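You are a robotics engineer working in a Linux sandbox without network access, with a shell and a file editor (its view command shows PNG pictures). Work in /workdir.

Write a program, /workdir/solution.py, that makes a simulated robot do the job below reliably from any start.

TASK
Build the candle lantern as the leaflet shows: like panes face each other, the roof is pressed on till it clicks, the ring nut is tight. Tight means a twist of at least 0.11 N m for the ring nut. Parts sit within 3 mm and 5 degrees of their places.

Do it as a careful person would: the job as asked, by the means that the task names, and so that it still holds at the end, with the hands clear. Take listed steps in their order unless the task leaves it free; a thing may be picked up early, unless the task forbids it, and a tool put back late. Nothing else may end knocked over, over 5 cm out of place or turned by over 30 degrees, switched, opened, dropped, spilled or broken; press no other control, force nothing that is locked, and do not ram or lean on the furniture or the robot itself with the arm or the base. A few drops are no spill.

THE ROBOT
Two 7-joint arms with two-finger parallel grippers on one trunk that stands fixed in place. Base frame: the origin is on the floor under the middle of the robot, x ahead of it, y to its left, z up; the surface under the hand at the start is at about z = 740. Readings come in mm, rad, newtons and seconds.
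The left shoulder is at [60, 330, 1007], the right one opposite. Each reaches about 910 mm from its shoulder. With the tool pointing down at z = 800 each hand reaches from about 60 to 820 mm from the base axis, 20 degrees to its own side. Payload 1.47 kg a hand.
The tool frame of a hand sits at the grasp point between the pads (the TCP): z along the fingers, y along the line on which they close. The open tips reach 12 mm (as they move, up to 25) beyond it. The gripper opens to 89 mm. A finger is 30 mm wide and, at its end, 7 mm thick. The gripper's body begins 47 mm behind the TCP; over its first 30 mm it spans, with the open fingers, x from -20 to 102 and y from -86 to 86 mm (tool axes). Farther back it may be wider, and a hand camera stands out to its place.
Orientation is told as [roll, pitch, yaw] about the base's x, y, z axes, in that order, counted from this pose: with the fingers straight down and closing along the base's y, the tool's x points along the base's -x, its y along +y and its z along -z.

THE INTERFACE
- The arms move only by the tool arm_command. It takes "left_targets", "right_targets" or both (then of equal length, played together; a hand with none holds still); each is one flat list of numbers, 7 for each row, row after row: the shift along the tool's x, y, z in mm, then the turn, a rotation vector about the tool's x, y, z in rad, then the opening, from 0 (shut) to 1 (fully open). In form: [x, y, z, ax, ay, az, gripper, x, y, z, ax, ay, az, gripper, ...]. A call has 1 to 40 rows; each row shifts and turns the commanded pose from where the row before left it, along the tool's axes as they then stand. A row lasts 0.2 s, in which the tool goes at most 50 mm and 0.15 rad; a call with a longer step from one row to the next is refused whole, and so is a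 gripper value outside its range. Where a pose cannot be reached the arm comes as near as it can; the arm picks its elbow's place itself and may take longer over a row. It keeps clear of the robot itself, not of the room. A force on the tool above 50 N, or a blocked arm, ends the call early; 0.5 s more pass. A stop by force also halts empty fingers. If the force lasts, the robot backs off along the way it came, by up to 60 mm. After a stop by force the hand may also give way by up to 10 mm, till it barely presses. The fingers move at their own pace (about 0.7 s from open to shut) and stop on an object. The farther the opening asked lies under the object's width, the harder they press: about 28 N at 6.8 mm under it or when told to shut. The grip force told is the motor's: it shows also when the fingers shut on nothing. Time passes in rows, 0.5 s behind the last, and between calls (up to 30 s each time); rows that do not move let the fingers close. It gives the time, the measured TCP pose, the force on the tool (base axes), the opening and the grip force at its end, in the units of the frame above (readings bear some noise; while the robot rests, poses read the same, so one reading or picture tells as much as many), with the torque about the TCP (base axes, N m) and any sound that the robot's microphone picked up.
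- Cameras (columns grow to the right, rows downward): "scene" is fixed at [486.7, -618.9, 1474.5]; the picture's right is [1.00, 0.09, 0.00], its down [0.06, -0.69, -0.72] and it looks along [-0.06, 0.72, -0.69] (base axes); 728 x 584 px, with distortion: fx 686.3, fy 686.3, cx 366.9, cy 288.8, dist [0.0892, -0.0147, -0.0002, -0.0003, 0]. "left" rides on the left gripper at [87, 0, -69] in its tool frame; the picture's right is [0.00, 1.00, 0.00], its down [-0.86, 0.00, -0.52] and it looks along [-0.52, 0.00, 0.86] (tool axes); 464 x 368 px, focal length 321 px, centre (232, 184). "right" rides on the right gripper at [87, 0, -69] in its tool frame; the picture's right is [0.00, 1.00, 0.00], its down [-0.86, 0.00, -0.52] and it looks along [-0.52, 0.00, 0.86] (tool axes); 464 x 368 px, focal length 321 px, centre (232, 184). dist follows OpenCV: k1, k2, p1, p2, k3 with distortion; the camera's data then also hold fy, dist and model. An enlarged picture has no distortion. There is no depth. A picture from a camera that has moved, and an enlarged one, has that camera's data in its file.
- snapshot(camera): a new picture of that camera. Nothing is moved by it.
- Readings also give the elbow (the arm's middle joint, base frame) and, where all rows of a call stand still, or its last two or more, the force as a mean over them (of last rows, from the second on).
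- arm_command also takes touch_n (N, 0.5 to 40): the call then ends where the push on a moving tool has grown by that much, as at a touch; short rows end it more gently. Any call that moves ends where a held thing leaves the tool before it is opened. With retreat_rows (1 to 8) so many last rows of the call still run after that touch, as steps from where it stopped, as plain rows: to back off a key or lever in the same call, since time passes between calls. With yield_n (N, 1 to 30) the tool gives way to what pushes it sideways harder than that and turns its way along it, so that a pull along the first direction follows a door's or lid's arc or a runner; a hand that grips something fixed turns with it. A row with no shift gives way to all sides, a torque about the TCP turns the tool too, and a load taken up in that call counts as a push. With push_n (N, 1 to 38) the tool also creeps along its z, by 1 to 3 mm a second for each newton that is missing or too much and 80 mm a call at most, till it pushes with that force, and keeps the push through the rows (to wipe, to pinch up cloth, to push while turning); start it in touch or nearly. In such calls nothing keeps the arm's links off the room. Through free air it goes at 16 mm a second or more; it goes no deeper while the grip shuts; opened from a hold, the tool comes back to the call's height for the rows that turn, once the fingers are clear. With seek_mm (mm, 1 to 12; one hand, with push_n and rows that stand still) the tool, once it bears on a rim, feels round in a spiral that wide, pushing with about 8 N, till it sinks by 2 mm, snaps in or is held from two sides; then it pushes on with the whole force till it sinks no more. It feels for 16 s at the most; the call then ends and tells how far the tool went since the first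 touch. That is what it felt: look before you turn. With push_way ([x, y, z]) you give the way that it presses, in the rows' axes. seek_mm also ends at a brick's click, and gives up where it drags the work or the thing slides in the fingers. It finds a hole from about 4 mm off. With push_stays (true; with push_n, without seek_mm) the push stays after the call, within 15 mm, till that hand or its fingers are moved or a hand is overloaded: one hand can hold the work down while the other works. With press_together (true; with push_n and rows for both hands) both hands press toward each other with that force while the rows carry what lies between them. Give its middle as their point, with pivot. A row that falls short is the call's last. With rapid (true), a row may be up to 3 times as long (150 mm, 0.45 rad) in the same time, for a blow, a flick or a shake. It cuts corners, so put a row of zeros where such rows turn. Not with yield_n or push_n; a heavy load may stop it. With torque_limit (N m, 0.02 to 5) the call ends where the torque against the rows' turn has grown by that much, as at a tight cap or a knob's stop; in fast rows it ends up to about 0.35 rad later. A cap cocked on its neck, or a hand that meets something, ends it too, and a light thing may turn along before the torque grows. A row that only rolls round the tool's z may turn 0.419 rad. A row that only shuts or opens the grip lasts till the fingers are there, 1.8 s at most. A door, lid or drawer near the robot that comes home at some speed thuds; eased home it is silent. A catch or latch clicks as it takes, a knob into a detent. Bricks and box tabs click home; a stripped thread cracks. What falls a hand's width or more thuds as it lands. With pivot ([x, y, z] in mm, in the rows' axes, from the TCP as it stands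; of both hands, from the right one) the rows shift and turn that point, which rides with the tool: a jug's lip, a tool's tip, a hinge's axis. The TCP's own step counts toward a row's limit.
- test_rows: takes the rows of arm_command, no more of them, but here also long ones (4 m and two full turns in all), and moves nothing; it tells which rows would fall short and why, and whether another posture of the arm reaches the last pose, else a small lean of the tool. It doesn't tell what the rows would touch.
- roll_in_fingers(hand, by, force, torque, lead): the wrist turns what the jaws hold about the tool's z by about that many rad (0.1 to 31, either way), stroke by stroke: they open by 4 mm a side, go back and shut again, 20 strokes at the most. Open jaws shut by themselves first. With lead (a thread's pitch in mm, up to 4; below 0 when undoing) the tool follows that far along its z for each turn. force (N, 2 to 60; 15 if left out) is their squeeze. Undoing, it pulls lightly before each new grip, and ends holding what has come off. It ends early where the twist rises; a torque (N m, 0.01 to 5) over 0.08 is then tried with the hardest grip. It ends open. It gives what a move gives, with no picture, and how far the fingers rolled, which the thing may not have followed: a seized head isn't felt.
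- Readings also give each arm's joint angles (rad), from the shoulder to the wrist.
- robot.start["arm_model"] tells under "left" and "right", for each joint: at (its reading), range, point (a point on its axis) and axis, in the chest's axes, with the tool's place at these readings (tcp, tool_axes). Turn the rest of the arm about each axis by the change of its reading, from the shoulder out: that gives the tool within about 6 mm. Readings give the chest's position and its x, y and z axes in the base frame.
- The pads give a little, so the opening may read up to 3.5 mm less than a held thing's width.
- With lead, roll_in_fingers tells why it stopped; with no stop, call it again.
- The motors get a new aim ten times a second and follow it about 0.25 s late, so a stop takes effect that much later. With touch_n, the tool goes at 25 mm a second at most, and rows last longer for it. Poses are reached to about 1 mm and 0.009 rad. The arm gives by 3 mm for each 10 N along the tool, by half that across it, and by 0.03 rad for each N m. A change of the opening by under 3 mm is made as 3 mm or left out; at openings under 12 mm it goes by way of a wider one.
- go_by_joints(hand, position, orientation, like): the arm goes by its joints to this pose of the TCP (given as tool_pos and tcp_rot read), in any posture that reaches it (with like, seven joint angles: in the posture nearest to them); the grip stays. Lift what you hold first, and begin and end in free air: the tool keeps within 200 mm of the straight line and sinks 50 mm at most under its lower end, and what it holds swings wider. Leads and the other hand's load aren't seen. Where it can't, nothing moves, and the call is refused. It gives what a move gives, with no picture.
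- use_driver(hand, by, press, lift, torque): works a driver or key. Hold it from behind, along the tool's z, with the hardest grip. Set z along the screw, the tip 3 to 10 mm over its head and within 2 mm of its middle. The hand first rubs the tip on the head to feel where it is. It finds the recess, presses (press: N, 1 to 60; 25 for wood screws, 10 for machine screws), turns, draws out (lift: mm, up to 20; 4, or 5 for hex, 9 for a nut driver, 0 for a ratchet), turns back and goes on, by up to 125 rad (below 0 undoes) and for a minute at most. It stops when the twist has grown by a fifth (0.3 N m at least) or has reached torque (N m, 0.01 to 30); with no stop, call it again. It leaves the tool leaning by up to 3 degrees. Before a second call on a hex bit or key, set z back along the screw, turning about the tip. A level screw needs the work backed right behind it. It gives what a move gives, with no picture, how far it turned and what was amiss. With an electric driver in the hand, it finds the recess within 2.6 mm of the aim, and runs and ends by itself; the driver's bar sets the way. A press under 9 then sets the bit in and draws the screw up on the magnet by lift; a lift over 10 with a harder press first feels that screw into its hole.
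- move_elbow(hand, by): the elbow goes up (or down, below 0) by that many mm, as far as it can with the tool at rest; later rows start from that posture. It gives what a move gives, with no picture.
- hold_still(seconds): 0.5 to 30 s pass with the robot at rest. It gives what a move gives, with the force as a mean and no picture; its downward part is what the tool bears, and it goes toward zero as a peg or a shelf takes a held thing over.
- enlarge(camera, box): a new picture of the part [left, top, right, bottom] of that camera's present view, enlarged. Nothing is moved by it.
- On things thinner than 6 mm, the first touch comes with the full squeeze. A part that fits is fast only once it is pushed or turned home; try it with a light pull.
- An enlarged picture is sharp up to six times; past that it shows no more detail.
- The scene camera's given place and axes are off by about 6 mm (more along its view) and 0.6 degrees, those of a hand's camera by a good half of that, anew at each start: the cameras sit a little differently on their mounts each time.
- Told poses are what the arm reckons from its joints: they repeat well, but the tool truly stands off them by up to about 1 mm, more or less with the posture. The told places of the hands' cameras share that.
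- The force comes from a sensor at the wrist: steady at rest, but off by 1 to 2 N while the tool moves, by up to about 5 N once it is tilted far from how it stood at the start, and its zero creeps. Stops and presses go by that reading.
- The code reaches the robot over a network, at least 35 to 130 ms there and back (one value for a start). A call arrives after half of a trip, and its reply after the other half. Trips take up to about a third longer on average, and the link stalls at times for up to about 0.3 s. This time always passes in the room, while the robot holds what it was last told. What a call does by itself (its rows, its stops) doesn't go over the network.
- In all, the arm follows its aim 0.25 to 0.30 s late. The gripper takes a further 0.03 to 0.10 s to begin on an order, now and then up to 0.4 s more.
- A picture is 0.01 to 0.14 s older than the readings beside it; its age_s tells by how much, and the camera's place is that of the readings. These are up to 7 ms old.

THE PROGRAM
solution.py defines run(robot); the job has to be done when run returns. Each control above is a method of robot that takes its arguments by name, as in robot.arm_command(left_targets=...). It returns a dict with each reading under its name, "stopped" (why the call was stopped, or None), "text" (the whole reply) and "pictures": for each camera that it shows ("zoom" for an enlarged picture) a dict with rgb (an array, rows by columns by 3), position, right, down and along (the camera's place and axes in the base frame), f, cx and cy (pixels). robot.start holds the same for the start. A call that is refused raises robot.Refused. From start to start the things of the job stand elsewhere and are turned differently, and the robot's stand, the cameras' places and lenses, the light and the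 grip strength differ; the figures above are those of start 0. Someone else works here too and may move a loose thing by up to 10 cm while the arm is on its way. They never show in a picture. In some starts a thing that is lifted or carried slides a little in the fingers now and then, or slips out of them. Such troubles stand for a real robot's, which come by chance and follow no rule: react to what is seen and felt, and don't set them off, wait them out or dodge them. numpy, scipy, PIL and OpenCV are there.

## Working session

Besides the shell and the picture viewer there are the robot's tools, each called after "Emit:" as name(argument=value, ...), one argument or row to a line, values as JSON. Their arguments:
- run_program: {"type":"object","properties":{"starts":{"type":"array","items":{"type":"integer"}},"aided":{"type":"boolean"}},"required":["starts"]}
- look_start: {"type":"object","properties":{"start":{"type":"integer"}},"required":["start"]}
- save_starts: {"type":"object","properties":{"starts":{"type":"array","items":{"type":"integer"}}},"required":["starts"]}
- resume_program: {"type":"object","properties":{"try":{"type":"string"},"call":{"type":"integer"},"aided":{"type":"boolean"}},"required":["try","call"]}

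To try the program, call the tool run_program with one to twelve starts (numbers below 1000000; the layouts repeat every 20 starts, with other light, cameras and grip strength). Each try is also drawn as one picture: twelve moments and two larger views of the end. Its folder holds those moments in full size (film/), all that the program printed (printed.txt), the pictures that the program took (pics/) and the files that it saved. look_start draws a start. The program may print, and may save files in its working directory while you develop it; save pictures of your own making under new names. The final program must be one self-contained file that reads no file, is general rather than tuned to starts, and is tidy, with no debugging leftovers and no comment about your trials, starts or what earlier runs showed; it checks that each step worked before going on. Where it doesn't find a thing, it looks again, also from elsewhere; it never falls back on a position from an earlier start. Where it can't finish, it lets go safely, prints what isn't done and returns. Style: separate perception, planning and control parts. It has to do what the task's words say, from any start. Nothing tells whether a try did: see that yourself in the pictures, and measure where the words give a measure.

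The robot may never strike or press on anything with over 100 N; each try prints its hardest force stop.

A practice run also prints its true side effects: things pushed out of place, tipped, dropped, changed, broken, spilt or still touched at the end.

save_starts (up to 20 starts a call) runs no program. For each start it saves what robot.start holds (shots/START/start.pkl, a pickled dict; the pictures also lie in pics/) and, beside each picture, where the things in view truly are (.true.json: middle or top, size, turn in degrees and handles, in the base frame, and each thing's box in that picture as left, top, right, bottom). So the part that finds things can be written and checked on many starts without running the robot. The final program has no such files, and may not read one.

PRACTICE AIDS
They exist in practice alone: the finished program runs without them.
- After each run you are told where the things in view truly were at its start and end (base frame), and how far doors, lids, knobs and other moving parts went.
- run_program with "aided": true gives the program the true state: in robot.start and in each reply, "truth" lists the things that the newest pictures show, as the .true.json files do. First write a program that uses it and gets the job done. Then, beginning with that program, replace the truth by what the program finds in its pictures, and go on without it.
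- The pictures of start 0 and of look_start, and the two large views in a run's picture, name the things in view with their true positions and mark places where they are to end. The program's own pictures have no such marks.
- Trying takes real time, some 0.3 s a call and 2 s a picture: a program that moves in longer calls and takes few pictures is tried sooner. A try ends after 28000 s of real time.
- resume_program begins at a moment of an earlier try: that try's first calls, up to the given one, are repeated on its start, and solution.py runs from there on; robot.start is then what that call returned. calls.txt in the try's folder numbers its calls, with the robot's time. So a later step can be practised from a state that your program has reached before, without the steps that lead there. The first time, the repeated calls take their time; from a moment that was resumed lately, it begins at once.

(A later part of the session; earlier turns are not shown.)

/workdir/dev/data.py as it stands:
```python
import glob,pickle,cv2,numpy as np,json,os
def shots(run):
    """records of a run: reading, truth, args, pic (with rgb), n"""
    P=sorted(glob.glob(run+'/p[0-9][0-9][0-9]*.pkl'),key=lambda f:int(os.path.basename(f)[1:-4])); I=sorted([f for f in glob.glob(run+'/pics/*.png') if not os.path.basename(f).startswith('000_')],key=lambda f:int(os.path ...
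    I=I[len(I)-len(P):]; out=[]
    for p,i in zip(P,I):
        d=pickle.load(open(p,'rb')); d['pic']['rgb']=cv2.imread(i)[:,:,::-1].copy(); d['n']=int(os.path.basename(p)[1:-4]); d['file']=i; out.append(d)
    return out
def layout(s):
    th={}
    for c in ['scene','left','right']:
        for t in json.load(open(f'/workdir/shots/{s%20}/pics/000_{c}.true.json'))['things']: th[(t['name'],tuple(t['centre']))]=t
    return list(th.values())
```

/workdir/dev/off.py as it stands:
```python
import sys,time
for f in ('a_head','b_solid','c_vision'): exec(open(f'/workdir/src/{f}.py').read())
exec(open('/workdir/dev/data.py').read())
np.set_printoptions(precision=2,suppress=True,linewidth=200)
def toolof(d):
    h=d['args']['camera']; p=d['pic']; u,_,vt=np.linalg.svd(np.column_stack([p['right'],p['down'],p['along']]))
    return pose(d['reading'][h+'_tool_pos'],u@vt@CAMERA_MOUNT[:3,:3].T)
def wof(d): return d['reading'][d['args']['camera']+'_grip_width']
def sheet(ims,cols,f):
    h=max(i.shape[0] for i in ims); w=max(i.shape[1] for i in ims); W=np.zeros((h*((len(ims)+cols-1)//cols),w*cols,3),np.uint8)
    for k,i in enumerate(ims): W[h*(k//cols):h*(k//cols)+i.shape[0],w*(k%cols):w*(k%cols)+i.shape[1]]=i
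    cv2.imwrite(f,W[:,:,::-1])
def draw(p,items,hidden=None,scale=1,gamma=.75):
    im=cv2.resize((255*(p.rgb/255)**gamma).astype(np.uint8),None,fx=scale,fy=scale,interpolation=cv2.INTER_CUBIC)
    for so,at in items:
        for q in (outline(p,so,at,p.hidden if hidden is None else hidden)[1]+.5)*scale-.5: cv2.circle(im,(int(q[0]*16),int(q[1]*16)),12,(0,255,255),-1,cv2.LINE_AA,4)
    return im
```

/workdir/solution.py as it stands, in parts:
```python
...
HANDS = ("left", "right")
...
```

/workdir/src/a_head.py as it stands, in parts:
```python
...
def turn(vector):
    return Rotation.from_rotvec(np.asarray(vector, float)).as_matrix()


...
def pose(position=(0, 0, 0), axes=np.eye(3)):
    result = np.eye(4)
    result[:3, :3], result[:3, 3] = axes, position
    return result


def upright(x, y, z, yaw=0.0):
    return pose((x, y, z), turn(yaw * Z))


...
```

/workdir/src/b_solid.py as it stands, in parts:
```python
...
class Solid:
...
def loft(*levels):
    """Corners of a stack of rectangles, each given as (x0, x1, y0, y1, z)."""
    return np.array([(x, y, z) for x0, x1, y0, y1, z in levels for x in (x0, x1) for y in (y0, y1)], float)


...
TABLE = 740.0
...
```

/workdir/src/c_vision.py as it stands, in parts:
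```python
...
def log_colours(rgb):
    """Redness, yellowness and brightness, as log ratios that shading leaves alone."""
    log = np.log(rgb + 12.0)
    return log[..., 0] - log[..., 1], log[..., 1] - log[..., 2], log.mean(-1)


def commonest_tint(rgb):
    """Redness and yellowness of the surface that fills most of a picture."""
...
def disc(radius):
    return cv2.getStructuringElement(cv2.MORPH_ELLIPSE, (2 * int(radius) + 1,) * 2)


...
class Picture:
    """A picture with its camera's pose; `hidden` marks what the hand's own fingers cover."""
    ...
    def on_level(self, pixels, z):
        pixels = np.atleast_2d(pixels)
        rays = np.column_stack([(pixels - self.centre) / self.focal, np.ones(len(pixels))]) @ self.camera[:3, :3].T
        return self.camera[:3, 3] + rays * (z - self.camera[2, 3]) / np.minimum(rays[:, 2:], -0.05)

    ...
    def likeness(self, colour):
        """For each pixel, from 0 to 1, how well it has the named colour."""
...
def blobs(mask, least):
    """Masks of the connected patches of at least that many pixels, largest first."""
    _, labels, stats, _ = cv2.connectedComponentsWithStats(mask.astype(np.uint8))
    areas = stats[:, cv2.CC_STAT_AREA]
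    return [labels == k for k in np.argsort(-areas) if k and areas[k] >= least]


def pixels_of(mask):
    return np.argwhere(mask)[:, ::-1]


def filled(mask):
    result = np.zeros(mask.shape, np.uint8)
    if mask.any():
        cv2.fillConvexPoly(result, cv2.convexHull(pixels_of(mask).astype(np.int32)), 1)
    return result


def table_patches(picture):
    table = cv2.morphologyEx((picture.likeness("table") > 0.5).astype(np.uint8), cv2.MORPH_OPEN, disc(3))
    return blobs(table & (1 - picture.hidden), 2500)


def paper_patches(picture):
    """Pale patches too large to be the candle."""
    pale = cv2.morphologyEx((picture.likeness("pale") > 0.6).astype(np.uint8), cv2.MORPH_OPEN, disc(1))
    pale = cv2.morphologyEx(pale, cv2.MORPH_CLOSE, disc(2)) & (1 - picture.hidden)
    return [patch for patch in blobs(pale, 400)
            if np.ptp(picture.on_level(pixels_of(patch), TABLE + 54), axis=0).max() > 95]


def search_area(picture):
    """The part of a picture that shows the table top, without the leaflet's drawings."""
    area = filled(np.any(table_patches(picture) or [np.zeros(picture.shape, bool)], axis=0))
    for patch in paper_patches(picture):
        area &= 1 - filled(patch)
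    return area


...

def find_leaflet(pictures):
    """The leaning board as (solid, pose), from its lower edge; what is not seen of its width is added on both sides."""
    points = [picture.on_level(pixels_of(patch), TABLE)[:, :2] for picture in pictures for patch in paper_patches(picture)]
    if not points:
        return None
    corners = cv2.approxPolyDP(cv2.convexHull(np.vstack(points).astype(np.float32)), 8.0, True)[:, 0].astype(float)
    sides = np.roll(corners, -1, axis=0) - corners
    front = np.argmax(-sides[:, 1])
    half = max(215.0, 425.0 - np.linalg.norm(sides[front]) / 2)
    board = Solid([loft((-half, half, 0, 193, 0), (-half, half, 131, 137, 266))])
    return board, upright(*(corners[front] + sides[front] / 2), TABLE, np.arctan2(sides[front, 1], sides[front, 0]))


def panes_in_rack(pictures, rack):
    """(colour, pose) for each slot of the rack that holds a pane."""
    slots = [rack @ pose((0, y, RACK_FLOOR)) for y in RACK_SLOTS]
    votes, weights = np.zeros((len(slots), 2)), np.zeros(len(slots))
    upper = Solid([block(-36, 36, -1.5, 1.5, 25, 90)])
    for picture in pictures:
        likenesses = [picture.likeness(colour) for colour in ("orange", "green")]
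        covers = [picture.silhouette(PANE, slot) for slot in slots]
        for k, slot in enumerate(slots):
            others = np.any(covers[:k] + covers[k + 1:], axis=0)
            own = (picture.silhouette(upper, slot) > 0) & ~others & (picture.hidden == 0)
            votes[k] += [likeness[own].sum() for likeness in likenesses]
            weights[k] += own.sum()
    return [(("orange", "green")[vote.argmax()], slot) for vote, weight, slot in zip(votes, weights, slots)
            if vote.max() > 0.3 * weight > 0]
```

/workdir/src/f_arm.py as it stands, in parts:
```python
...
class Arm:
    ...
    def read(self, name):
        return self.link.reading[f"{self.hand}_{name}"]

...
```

```bash
cd /workdir && cat view/truth.txt | head -60; ls runs/005_start0 runs/005_start0/pics; cat runs/005_start0/log.txt
```

```text
copper cowl
   0 334,-99,746 y159 t0 {(56.0, 56.0, 12.0)}
   1 292,-8,746 y16 t0 {(56.0, 56.0, 12.0)}
   2 495,66,746 y170 t0 
   3 487,-214,746 y100 t0 
   4 433,-282,746 y-3 t0 
   5 453,-72,746 y117 t0 
   6 368,-379,746 y-91 t0 
   7 396,157,746 y71 t0 
   8 376,105,746 y-73 t0 
   9 354,-12,746 y155 t0 
   10 350,-181,746 y-81 t0 
   11 359,-173,746 y-139 t0 
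   12 403,-65,746 y15 t0 
   13 421,-163,746 y112 t0 
   14 343,-5,746 y-122 t0 
   15 399,-124,746 y66 t0 
   16 358,50,746 y21 t0 
   17 313,-76,746 y38 t0 
   18 300,-170,746 y57 t0 
   19 415,-8,746 y-158 t0 
  sizes {(56.0, 56.0, 12.0)}
green glass pane
   0 474,184,792 y0 t0 | 474,132,792 y0 t0 {(81.0, 3.0, 93.0)}
   1 424,84,792 y0 t0 | 424,32,792 y0 t0 {(81.0, 3.0, 93.0)}
   2 524,234,792 y0 t0 | 524,182,792 y0 t0 
   3 524,134,792 y0 t0 | 524,82,792 y0 t0 
   4 474,184,792 y0 t0 | 474,132,792 y0 t0 
   5 474,234,792 y0 t0 | 474,182,792 y0 t0 
   6 424,134,792 y0 t0 | 424,82,792 y0 t0 
   7 474,284,792 y0 t0 | 474,232,792 y0 t0 
   8 524,284,792 y0 t0 | 524,232,792 y0 t0 
   9 524,284,792 y0 t0 | 524,232,792 y0 t0 
   10 424,134,792 y0 t0 | 424,82,792 y0 t0 
   11 424,134,792 y0 t0 | 424,82,792 y0 t0 
   12 574,284,792 y0 t0 | 574,232,792 y0 t0 
   13 524,134,792 y0 t0 | 524,82,792 y0 t0 
   14 474,234,792 y0 t0 | 474,182,792 y0 t0 
   15 474,234,792 y0 t0 | 474,182,792 y0 t0 
   16 474,134,792 y0 t0 | 474,82,792 y0 t0 
   17 474,234,792 y0 t0 | 474,182,792 y0 t0 
   18 424,184,792 y0 t0 | 424,132,792 y0 t0 
   19 424,134,792 y0 t0 | 424,82,792 y0 t0 
  sizes {(81.0, 3.0, 93.0)}
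lantern frame
   0 506,11,794 y123 t0 {(110.0, 110.0, 108.0)}
   1 435,-139,794 y112 t0 {(110.0, 110.0, 108.0)}
   2 617,29,794 y-112 t0 
   3 574,-33,794 y168 t0 
   4 455,30,794 y66 t0 
   5 362,71,794 y-99 t0 
   6 443,-34,794 y170 t0 
   7 531,140,794 y72 t0 
   8 542,101,794 y-91 t0 
   9 471,151,794 y1 t0 
   10 335,-62,794 y-166 t0 
   11 479,-18,794 y4 t0 
   12 626,151,794 y-94 t0 
   13 545,-22,794 y-85 t0 
   14 461,28,794 y4 t0 
runs/005_start0:
calls.txt
film
film.png
log.txt
p002.pkl
p003.pkl
p006.pkl
p008.pkl
p009.pkl
p012.pkl
p014.pkl
p016.pkl
p019.pkl
p021.pkl
pics
printed.txt
solution.py
start.pkl

runs/005_start0/pics:
000_left.json
000_left.png
000_right.json
000_right.png
000_scene.json
000_scene.png
002_zoom.json
002_zoom.png
003_zoom.json
003_zoom.png
006_zoom.json
006_zoom.png
009_zoom.json
009_zoom.png
010_zoom.json
010_zoom.png
013_zoom.json
013_zoom.png
015_left.json
015_left.png
018_left.json
018_left.png
021_right.json
021_right.png
024_right.json
024_right.png
1 2.3 arm_command  Lx8 [339.8, 469.6, 1020.2] [-0.005, 0.25, 0.6] F[0.3, 0.2, 0.2] T[-0.02, 0.04, 0.0] w88.8/0.1 q7 -2.773
2  enlarge {'camera': 'left', 'box': [0, 215, 193, 368]} {'2.40 times; it has an f, cx and cy of its own': ''}
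3  enlarge {'camera': 'left', 'box': [271, 215, 464, 368]} {'2.40 times; it has an f, cx and cy of its own': ''}
4 3.8 arm_command  Lx2 [339.7, 469.7, 1020.2] [-0.005, 0.25, 0.6] F[0.4, 0.2, 0.0] T[-0.02, 0.05, -0.01] w36.0/0.0 q7 -2.775
5 4.8 arm_command  Lx2 [339.8, 469.7, 1020.2] [-0.005, 0.25, 0.6] F[0.3, 0.2, 0.1] T[-0.03, 0.04, 0.0] w36.0/0.1 q7 -2.775
6  enlarge {'camera': 'left', 'box': [116, 184, 348, 368]} {'2.00 times; it has an f, cx and cy of its own': ''}
7 7.4 arm_command  Rx9 [339.6, -470.0, 1020.0] [0.0, 0.248, -0.602] F[-0.2, 0.1, 0.0] T[-0.02, -0.03, 0.0] w88.8/0.0 q7 -2.395
8  enlarge {'camera': 'right', 'box': [0, 215, 193, 368]} {'2.40 times; it has an f, cx and cy of its own': ''}
9  enlarge {'camera': 'right', 'box': [271, 215, 464, 368]} {'2.40 times; it has an f, cx and cy of its own': ''}
10 9.0 arm_command  Rx2 [339.6, -470.0, 1020.0] [0.0, 0.246, -0.6] F[-0.1, -0.1, 0.0] T[0.01, -0.01, 0.0] w36.0/0.1 q7 -2.395
11 10.0 arm_command  Rx2 [339.6, -470.0, 1020.0] [0.0, 0.246, -0.6] F[-0.1, -0.1, 0.2] T[0.0, -0.01, 0.0] w36.0/0.1 q7 -2.395
12  enlarge {'camera': 'right', 'box': [116, 184, 348, 368]} {'2.00 times; it has an f, cx and cy of its own': ''}
      # 2.00 times; it has an f, cx and cy of its own ['stopped', 'text', '2.00 times; it has an f, cx and cy of its own', 'truth', 'pictures']
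13 11.8 arm_command  Lx6 [369.9, 349.3, 1120.5] [0.0, 0.259, -0.002] F[0.4, -0.1, -0.1] T[0.02, 0.05, -0.01] w30.0/0.1 q7 -3.025
14  snapshot {'camera': 'left'} {'taken': ''}
15 13.8 arm_command  Lx6 [369.6, 130.0, 1119.7] [-0.002, 0.26, 0.0] F[0.2, 0.2, 0.1] T[-0.04, 0.03, 0.01] w88.3/0.1 q7 -2.613
16  snapshot {'camera': 'left'} {'taken': ''}
17 16.2 arm_command  Lx9 [339.4, 470.2, 1019.9] [-0.001, 0.251, 0.598] F[0.6, 0.2, 0.0] T[-0.03, 0.1, -0.02] w88.3/0.1 q7 -2.777
18 17.9 arm_command  Rx6 [370.0, -349.4, 1120.8] [-0.003, 0.258, -0.002] F[-0.4, 0.0, 0.4] T[0.0, -0.09, 0.0] w30.0/0.0 q7 -2.677
19  snapshot {'camera': 'right'} {'taken': ''}
20 19.9 arm_command  Rx6 [369.8, -129.7, 1120.4] [-0.002, 0.258, -0.003] F[0.1, 0.2, -0.3] T[-0.05, 0.01, 0.01] w88.3/0.1 q7 -2.459
21  snapshot {'camera': 'right'} {'taken': ''}
22 22.5 arm_command  Rx9 [339.9, -471.1, 1020.2] [0.004, 0.248, -0.597] F[-0.2, 0.2, -0.1] T[-0.03, -0.03, 0.01] w88.3/0.0 q7 -2.384
```

View /workdir/start0/pics/000_scene.png

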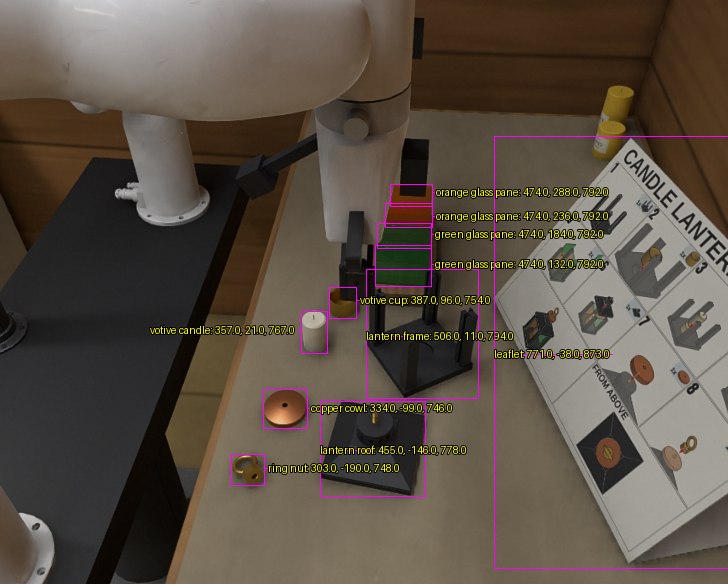

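```bash
cd /workdir && python3 - <<'E'
exec(open('dev/data.py').read())
for s in range(20):
    L=layout(s); o=f'{s:2d} '
    for n,k in (('lantern frame','F'),('lantern roof','R'),('votive cup','U'),('votive candle','C'),('copper cowl','W'),('ring nut','N'),('leaflet','L')):
        t=[x for x in L if x['name']==n]
        if t: t=t[0]; o+=f"{k}({t['centre'][0]:.0f},{t['centre'][1]:.0f}"+(f",{t['yaw']:.0f}°" if k in 'FNL' else '')+") "
    p=np.mean([t['centre'] for t in L if 'pane' in t['name']],0); o+=f'P({p[0]:.0f},{p[1]:.0f})'
    print(o)
print(set(t['name'] for s in range(20) for t in layout(s)))
print([t for t in layout(0) if t['name'] in('leaflet','ring nut')])
E
cat > dev/t2.py <<'E'
exec(open('/workdir/dev/off.py').read())
ims=[]
for s in map(int,sys.argv[1:]):
    R=shots(f'runs/005_start{s}')
    for h in HANDS:
        S=[d for d in R if d['args']['camera']==h and 'box' not in d['args']]
        tint=np.mean([commonest_tint(d['pic']['rgb']) for d in S],0)
        for d in S:
            p=Picture(d['pic'],toolof(d),CAMERA_MOUNT,wof(d),tint); im=(255*(p.rgb/255)**.75).astype(np.uint8).copy()
            for m in paper_patches(p): cv2.drawContours(im,cv2.findContours(m.astype(np.uint8),0,1)[0],-1,(255,0,0),1)
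            cv2.drawContours(im,cv2.findContours(search_area(p),0,1)[0],-1,(0,255,0),1)
            ims.append(im)
sheet(ims,4,'view/a.png')
E
python3 dev/t2.py 0 1 6
```

```text
 0 F(506,11,123°) R(455,-146) U(387,96) C(357,21) W(334,-99) N(303,-190,-139°) L(771,-38,-73°) P(474,210)
 1 F(435,-139,112°) R(280,-227) U(336,177) C(321,78) W(292,-8) N(445,-314,-160°) L(673,-64,-96°) P(424,110)
 2 F(617,29,-112°) R(483,-179) U(522,407) C(332,17) W(495,66) N(417,91,53°) P(524,260)
 3 F(574,-33,168°) R(404,-10) U(610,170) C(395,-165) W(487,-214) N(498,-322,-113°) P(524,160)
 4 F(455,30,66°) R(349,-155) U(530,-114) C(295,150) W(433,-282) N(331,19,-32°) P(474,210)
 5 F(362,71,-99°) R(323,-94) U(564,456) C(576,268) W(453,-72) N(588,90,-139°) P(474,260)
 6 F(443,-34,170°) R(462,-247) U(339,108) C(391,295) W(368,-379) N(237,160,178°) L(730,1,-102°) P(424,160)
 7 F(531,140,72°) R(512,-51) U(395,56) C(306,332) W(396,157) N(302,-39,95°) L(757,65,-96°) P(474,310)
 8 F(542,101,-91°) R(607,-67) U(407,363) C(415,237) W(376,105) N(413,-41,-61°) L(807,30,-91°) P(524,310)
 9 F(471,151,1°) R(516,-39) U(477,432) C(427,302) W(354,-12) N(493,-219,-178°) P(524,310)
10 F(335,-62,-166°) R(570,-222) U(321,-280) C(440,-49) W(350,-181) N(470,-283,120°) P(424,160)
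11 F(479,-18,4°) R(405,-414) U(338,53) C(381,283) W(359,-173) N(253,-217,57°) L(708,61,-107°) P(424,160)
12 F(626,151,-94°) R(693,-106) U(694,304) C(403,310) W(403,-65) N(491,-83,-99°) P(574,310)
13 F(545,-22,-85°) R(583,-248) U(361,21) C(340,261) W(421,-163) N(443,-289,12°) L(808,-51,-99°) P(524,160)
14 F(461,28,4°) R(400,-184) U(364,188) C(600,131) W(343,-5) N(542,-88,81°) L(776,-41,-93°) P(474,260)
15 F(509,82,-11°) R(544,-68) U(351,26) C(396,328) W(399,-124) N(311,-255,-59°) P(474,260)
16 F(553,-12,-70°) R(559,-230) U(406,-162) C(394,139) W(358,50) N(313,-261,-34°) L(756,-138,-89°) P(474,160)
17 F(502,75,125°) R(560,-156) U(368,302) C(620,238) W(313,-76) N(384,88,-28°) L(770,64,-91°) P(474,260)
18 F(387,-58,-179°) R(495,-295) U(298,114) C(321,334) W(300,-170) N(471,59,-126°) L(693,-68,-87°) P(424,210)
19 F(437,-159,177°) R(300,-317) U(415,339) C(237,16) W(415,-8) N(330,-166,-109°) L(703,46,-85°) P(424,160)
{'green glass pane', 'lantern frame', 'ring nut', 'votive candle', 'votive cup', 'lantern roof', 'leaflet', 'copper cowl', 'orange glass pane'}
[{'name': 'ring nut', 'centre': [303.0, -190.0, 748.0], 'size': [34.0, 22.0, 44.0], 'yaw': -139.0, 'tilt': 105, 'foot_top_z': [731.0, 764.0]}, {'name': 'leaflet', 'centre': [771.0, -38.0, 873.0], 'size': [420.0, 193.0, 265.0], 'yaw': -73.0, 'tilt': 0, 'foot_top_z': [740.0, 1005.0], 'box': [157, 198, 464, 368]}]
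```

View /workdir/view/a.png

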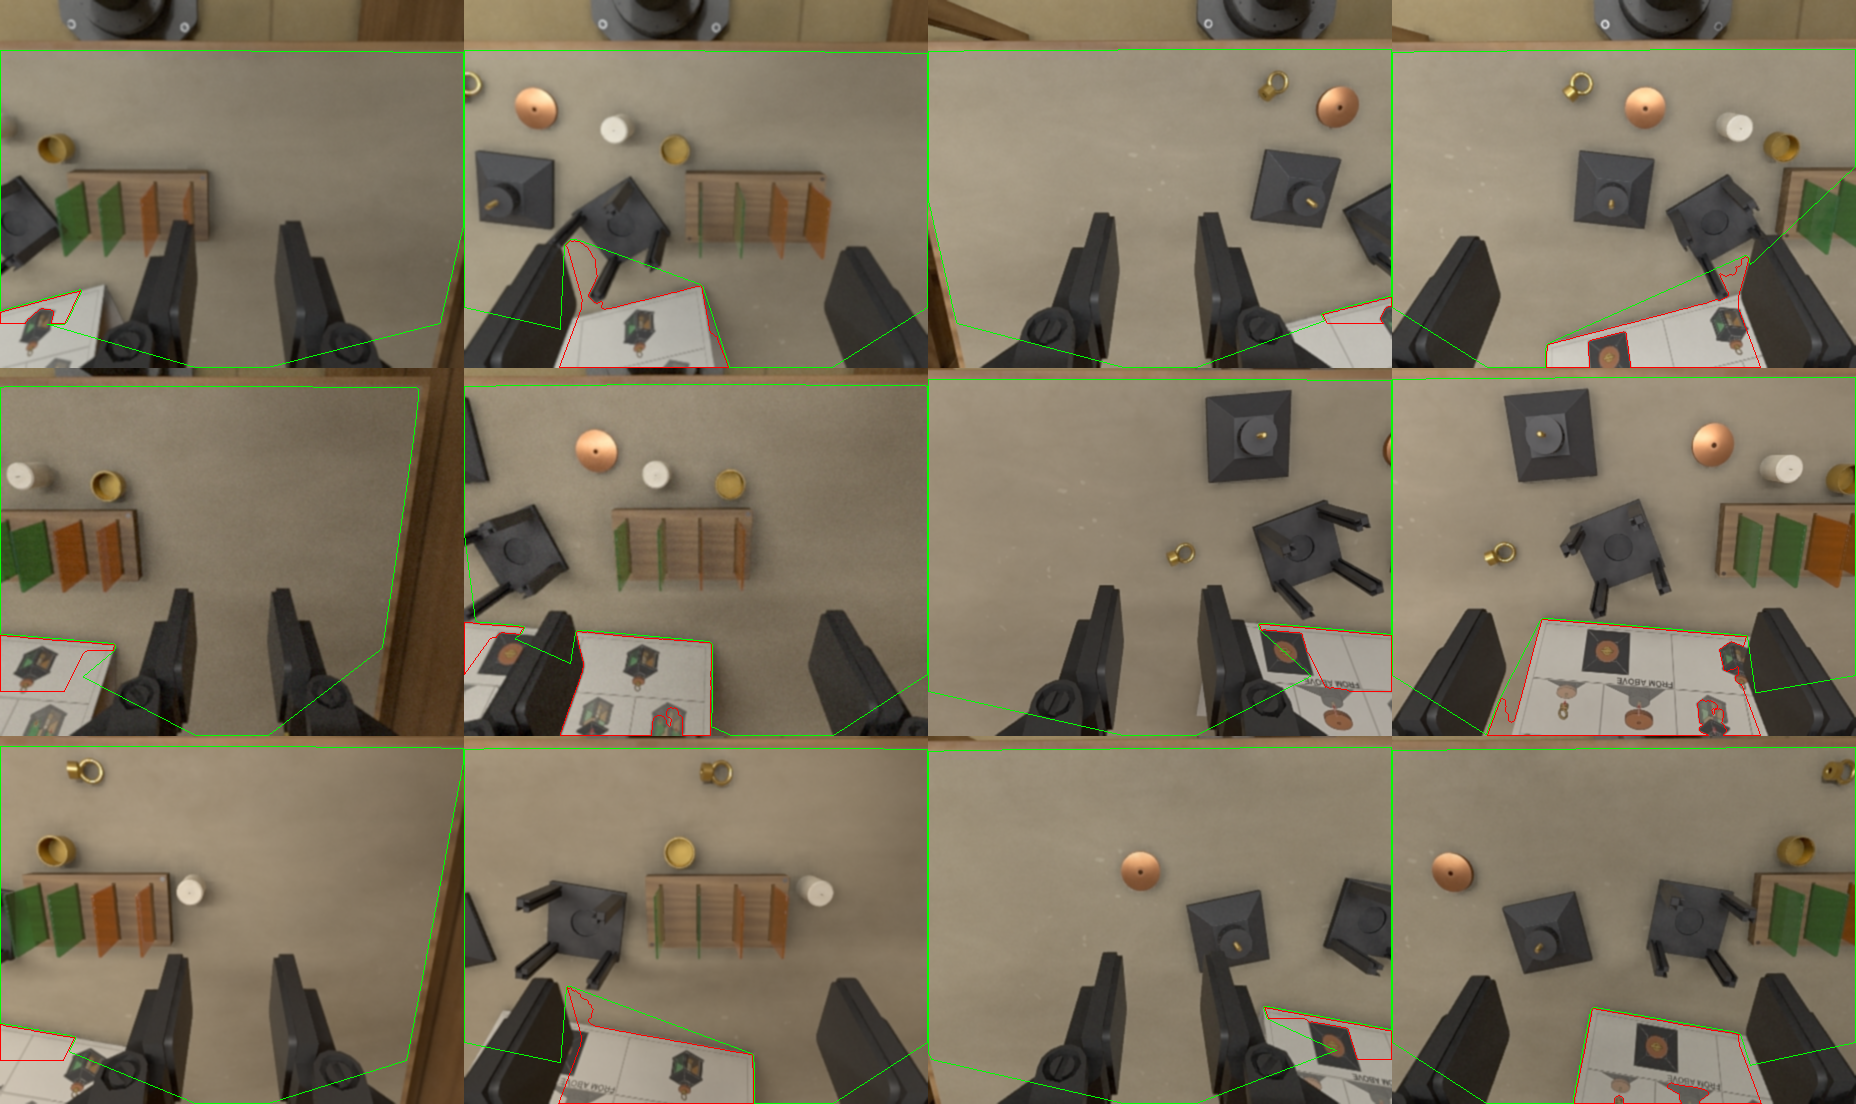

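```bash
cd /workdir && python3 - <<'E'
import re
s=open('src/c_vision.py').read()
a=s.index('def paper_patches'); b=s.index('def search_area')
s=s[:a]+'''def paper_patches(picture):
    """Light grey patches too large to be the candle that lie beyond the table's near edge."""
    table = np.any(table_patches(picture) or [np.zeros(picture.shape, bool)], axis=0)
    if not table.any():
        return []
    red, yellow, bright = log_colours(picture.rgb)
    paper = (yellow - picture.tint[1] < -0.065) & (bright > np.median(bright[table]) - 0.2)
    paper = cv2.morphologyEx(paper.astype(np.uint8) & (1 - picture.hidden), cv2.MORPH_OPEN, disc(1))
    near_edge = picture.on_level(pixels_of(table)[::7], TABLE)[:, 0].min()
    spots = [(patch, picture.on_level(pixels_of(patch), TABLE + 54))
             for patch in blobs(cv2.morphologyEx(paper, cv2.MORPH_CLOSE, disc(2)), 400)]
    return [patch for patch, spot in spots if np.ptp(spot, axis=0).max() > 95 and spot[:, 0].min() > near_edge + 60]


'''+s[b:]
a=s.index('def find_leaflet'); b=s.index('def panes_in_rack')
s=s[:a]+'''def find_leaflet(pictures):
    """The leaning board as (solid, pose), from its lower edge; what is not seen of its width is added on both sides."""
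    rims = [np.zeros((0, 2))]
    for picture in pictures:
        table = picture.likeness("table") > 0.5
        for patch in paper_patches(picture):
            rim = (cv2.dilate(filled(patch), disc(2)) > filled(patch)) & table
            rims.append(picture.on_level(pixels_of(rim), TABLE)[:, :2])
    rim = np.vstack(rims)
    if len(rim) < 60:
        return None

    def edge(yaw):
        along, across = (rim @ turn(yaw * Z)[:2, :2]).T
        offset = np.percentile(across, 10)
        return yaw, offset, along[np.abs(across - offset) < 5]

    yaw, offset, along = max(map(edge, np.radians(np.arange(-130, -50))), key=lambda found: len(found[2]))
    half = max(215.0, 425.0 - np.ptp(along) / 2)
    board = Solid([loft((-half, half, 0, 193, 0), (-half, half, 131, 137, 266))])
    return board, upright(0, 0, TABLE, yaw) @ pose(((along.min() + along.max()) / 2, offset, 0))


'''+s[b:]
open('src/c_vision.py','w').write(s)
E
python3 dev/t1.py | grep -v tint | cut -c1-330; python3 dev/t2.py 2 3 5 9
```

```text
    frame 0.87/0.70 e0.6 y0 roof 0.89/0.78 e1.9 y0 cup 0.84/0.34 e1.4 candle 0.69/0.31 e1.5 cowl 0.70/0.27 e1.1 nut 0.64/0.34 e0.7 y-1 rack 0.77/0.50 e1.2 y0 ['g', 'g', 'o', 'o'] (array([767.4 , -39.69]), -73, 215) [([771.0, -38.0], -73.0)] 5.6s
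    frame 0.88/0.78 e0.5 y-2 roof 0.93/0.77 e1.5 y-1 cup 0.84/0.35 e1.3 candle 0.70/0.19 e1.9 cowl 0.65/0.06 e2.7 nut 0.67/0.33 e1.6 y-0 rack 0.83/0.17 e1.2 y0 ['g', 'g', 'o', 'o'] (array([667.97, -64.81]), -95, 215) [([673.0, -64.0], -96.0)] 3.6s
    frame 0.82/0.69 e2.2 y-1 roof 0.90/0.77 e0.6 y1 cup 0.80/0.27 e2.2 candle 0.69/0.47 e2.7 cowl 0.85/0.10 e2.3 nut 0.61/0.48 e2.2 y0 rack 0.80/0.47 e1.4 y0 ['g', 'g', 'o', 'o'] (array([844.35, 125.71]), -89, 215) [] 4.0s
    frame 0.84/0.73 e1.0 y-1 roof 0.91/0.75 e1.0 y1 cup 0.80/0.27 e1.9 candle 0.65/0.17 e1.5 cowl 0.88/0.25 e1.1 nut 0.53/0.52 e1.4 y3 rack 0.76/0.57 e1.1 y0 ['g', 'g', 'o', 'o'] (array([804.91,  44.12]), -74, 215) [] 3.2s
    frame 0.88/0.78 e2.0 y1 roof 0.91/0.77 e2.5 y0 cup 0.84/0.27 e0.9 candle 0.73/0.17 e1.8 cowl 0.86/0.08 e2.8 nut 0.53/0.47 e1.6 y-1 rack 0.77/0.43 e1.2 y0 ['g', 'g', 'o', 'o'] (array([736.87,  53.9 ]), -90, 215) [] 4.0s
    frame 0.87/0.79 e2.0 y-1 roof 0.91/0.69 e2.2 y-0 cup 0.84/0.35 e0.8 candle 0.71/0.19 e0.8 cowl 0.85/0.11 e3.0 nut 0.66/0.49 e1.8 y-4 rack 0.78/0.33 e1.5 y0 ['g', 'g', 'o', 'o'] (array([767.77,   8.39]), -78, 215) [] 4.8s
    frame 0.85/0.71 e1.1 y-0 roof 0.89/0.75 e1.8 y1 cup 0.84/0.35 e0.7 candle 0.80/0.10 e1.4 cowl 0.80/0.07 e0.5 nut 0.63/0.33 e0.9 y-1 rack 0.78/0.38 e1.8 y0 ['g', 'g', 'o', 'o'] (array([727.18,   4.11]), -102, 215) [([730.0, 1.0], -102.0)] 4.1s
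    frame 0.84/0.69 e1.7 y-2 roof 0.88/0.74 e2.3 y1 cup 0.82/0.34 e1.5 candle 0.79/0.09 e3.7 cowl 0.80/0.14 e2.6 nut 0.63/0.35 e2.7 y-2 rack 0.76/0.38 e1.8 y0 ['g', 'g', 'o', 'o'] (array([750.86,  66.54]), -96, 215) [([757.0, 65.0], -96.0)] 4.4s
    frame 0.85/0.62 e2.8 y1 roof 0.86/0.77 e3.5 y0 cup 0.84/0.19 e2.6 candle 0.72/0.22 e3.5 cowl 0.75/0.01 e2.1 nut 0.42/0.42 e1.8 y1 rack 0.82/0.24 e2.3 y0 ['g', 'g', 'o', 'o'] (array([801.8 ,  27.24]), -90, 215) [([807.0, 30.0], -91.0)] 2.9s
    frame 0.85/0.67 e2.4 y-1 roof 0.87/0.74 e4.1 y-1 cup 0.80/0.21 e1.8 candle 0.77/0.20 e0.6 cowl 0.69/0.08 e2.4 nut 0.54/0.47 e3.4 y-5 rack 0.75/0.49 e1.7 y0 ['g', 'g', 'o', 'o'] (array([806.  ,  33.21]), -106, 215) [] 3.0s
```

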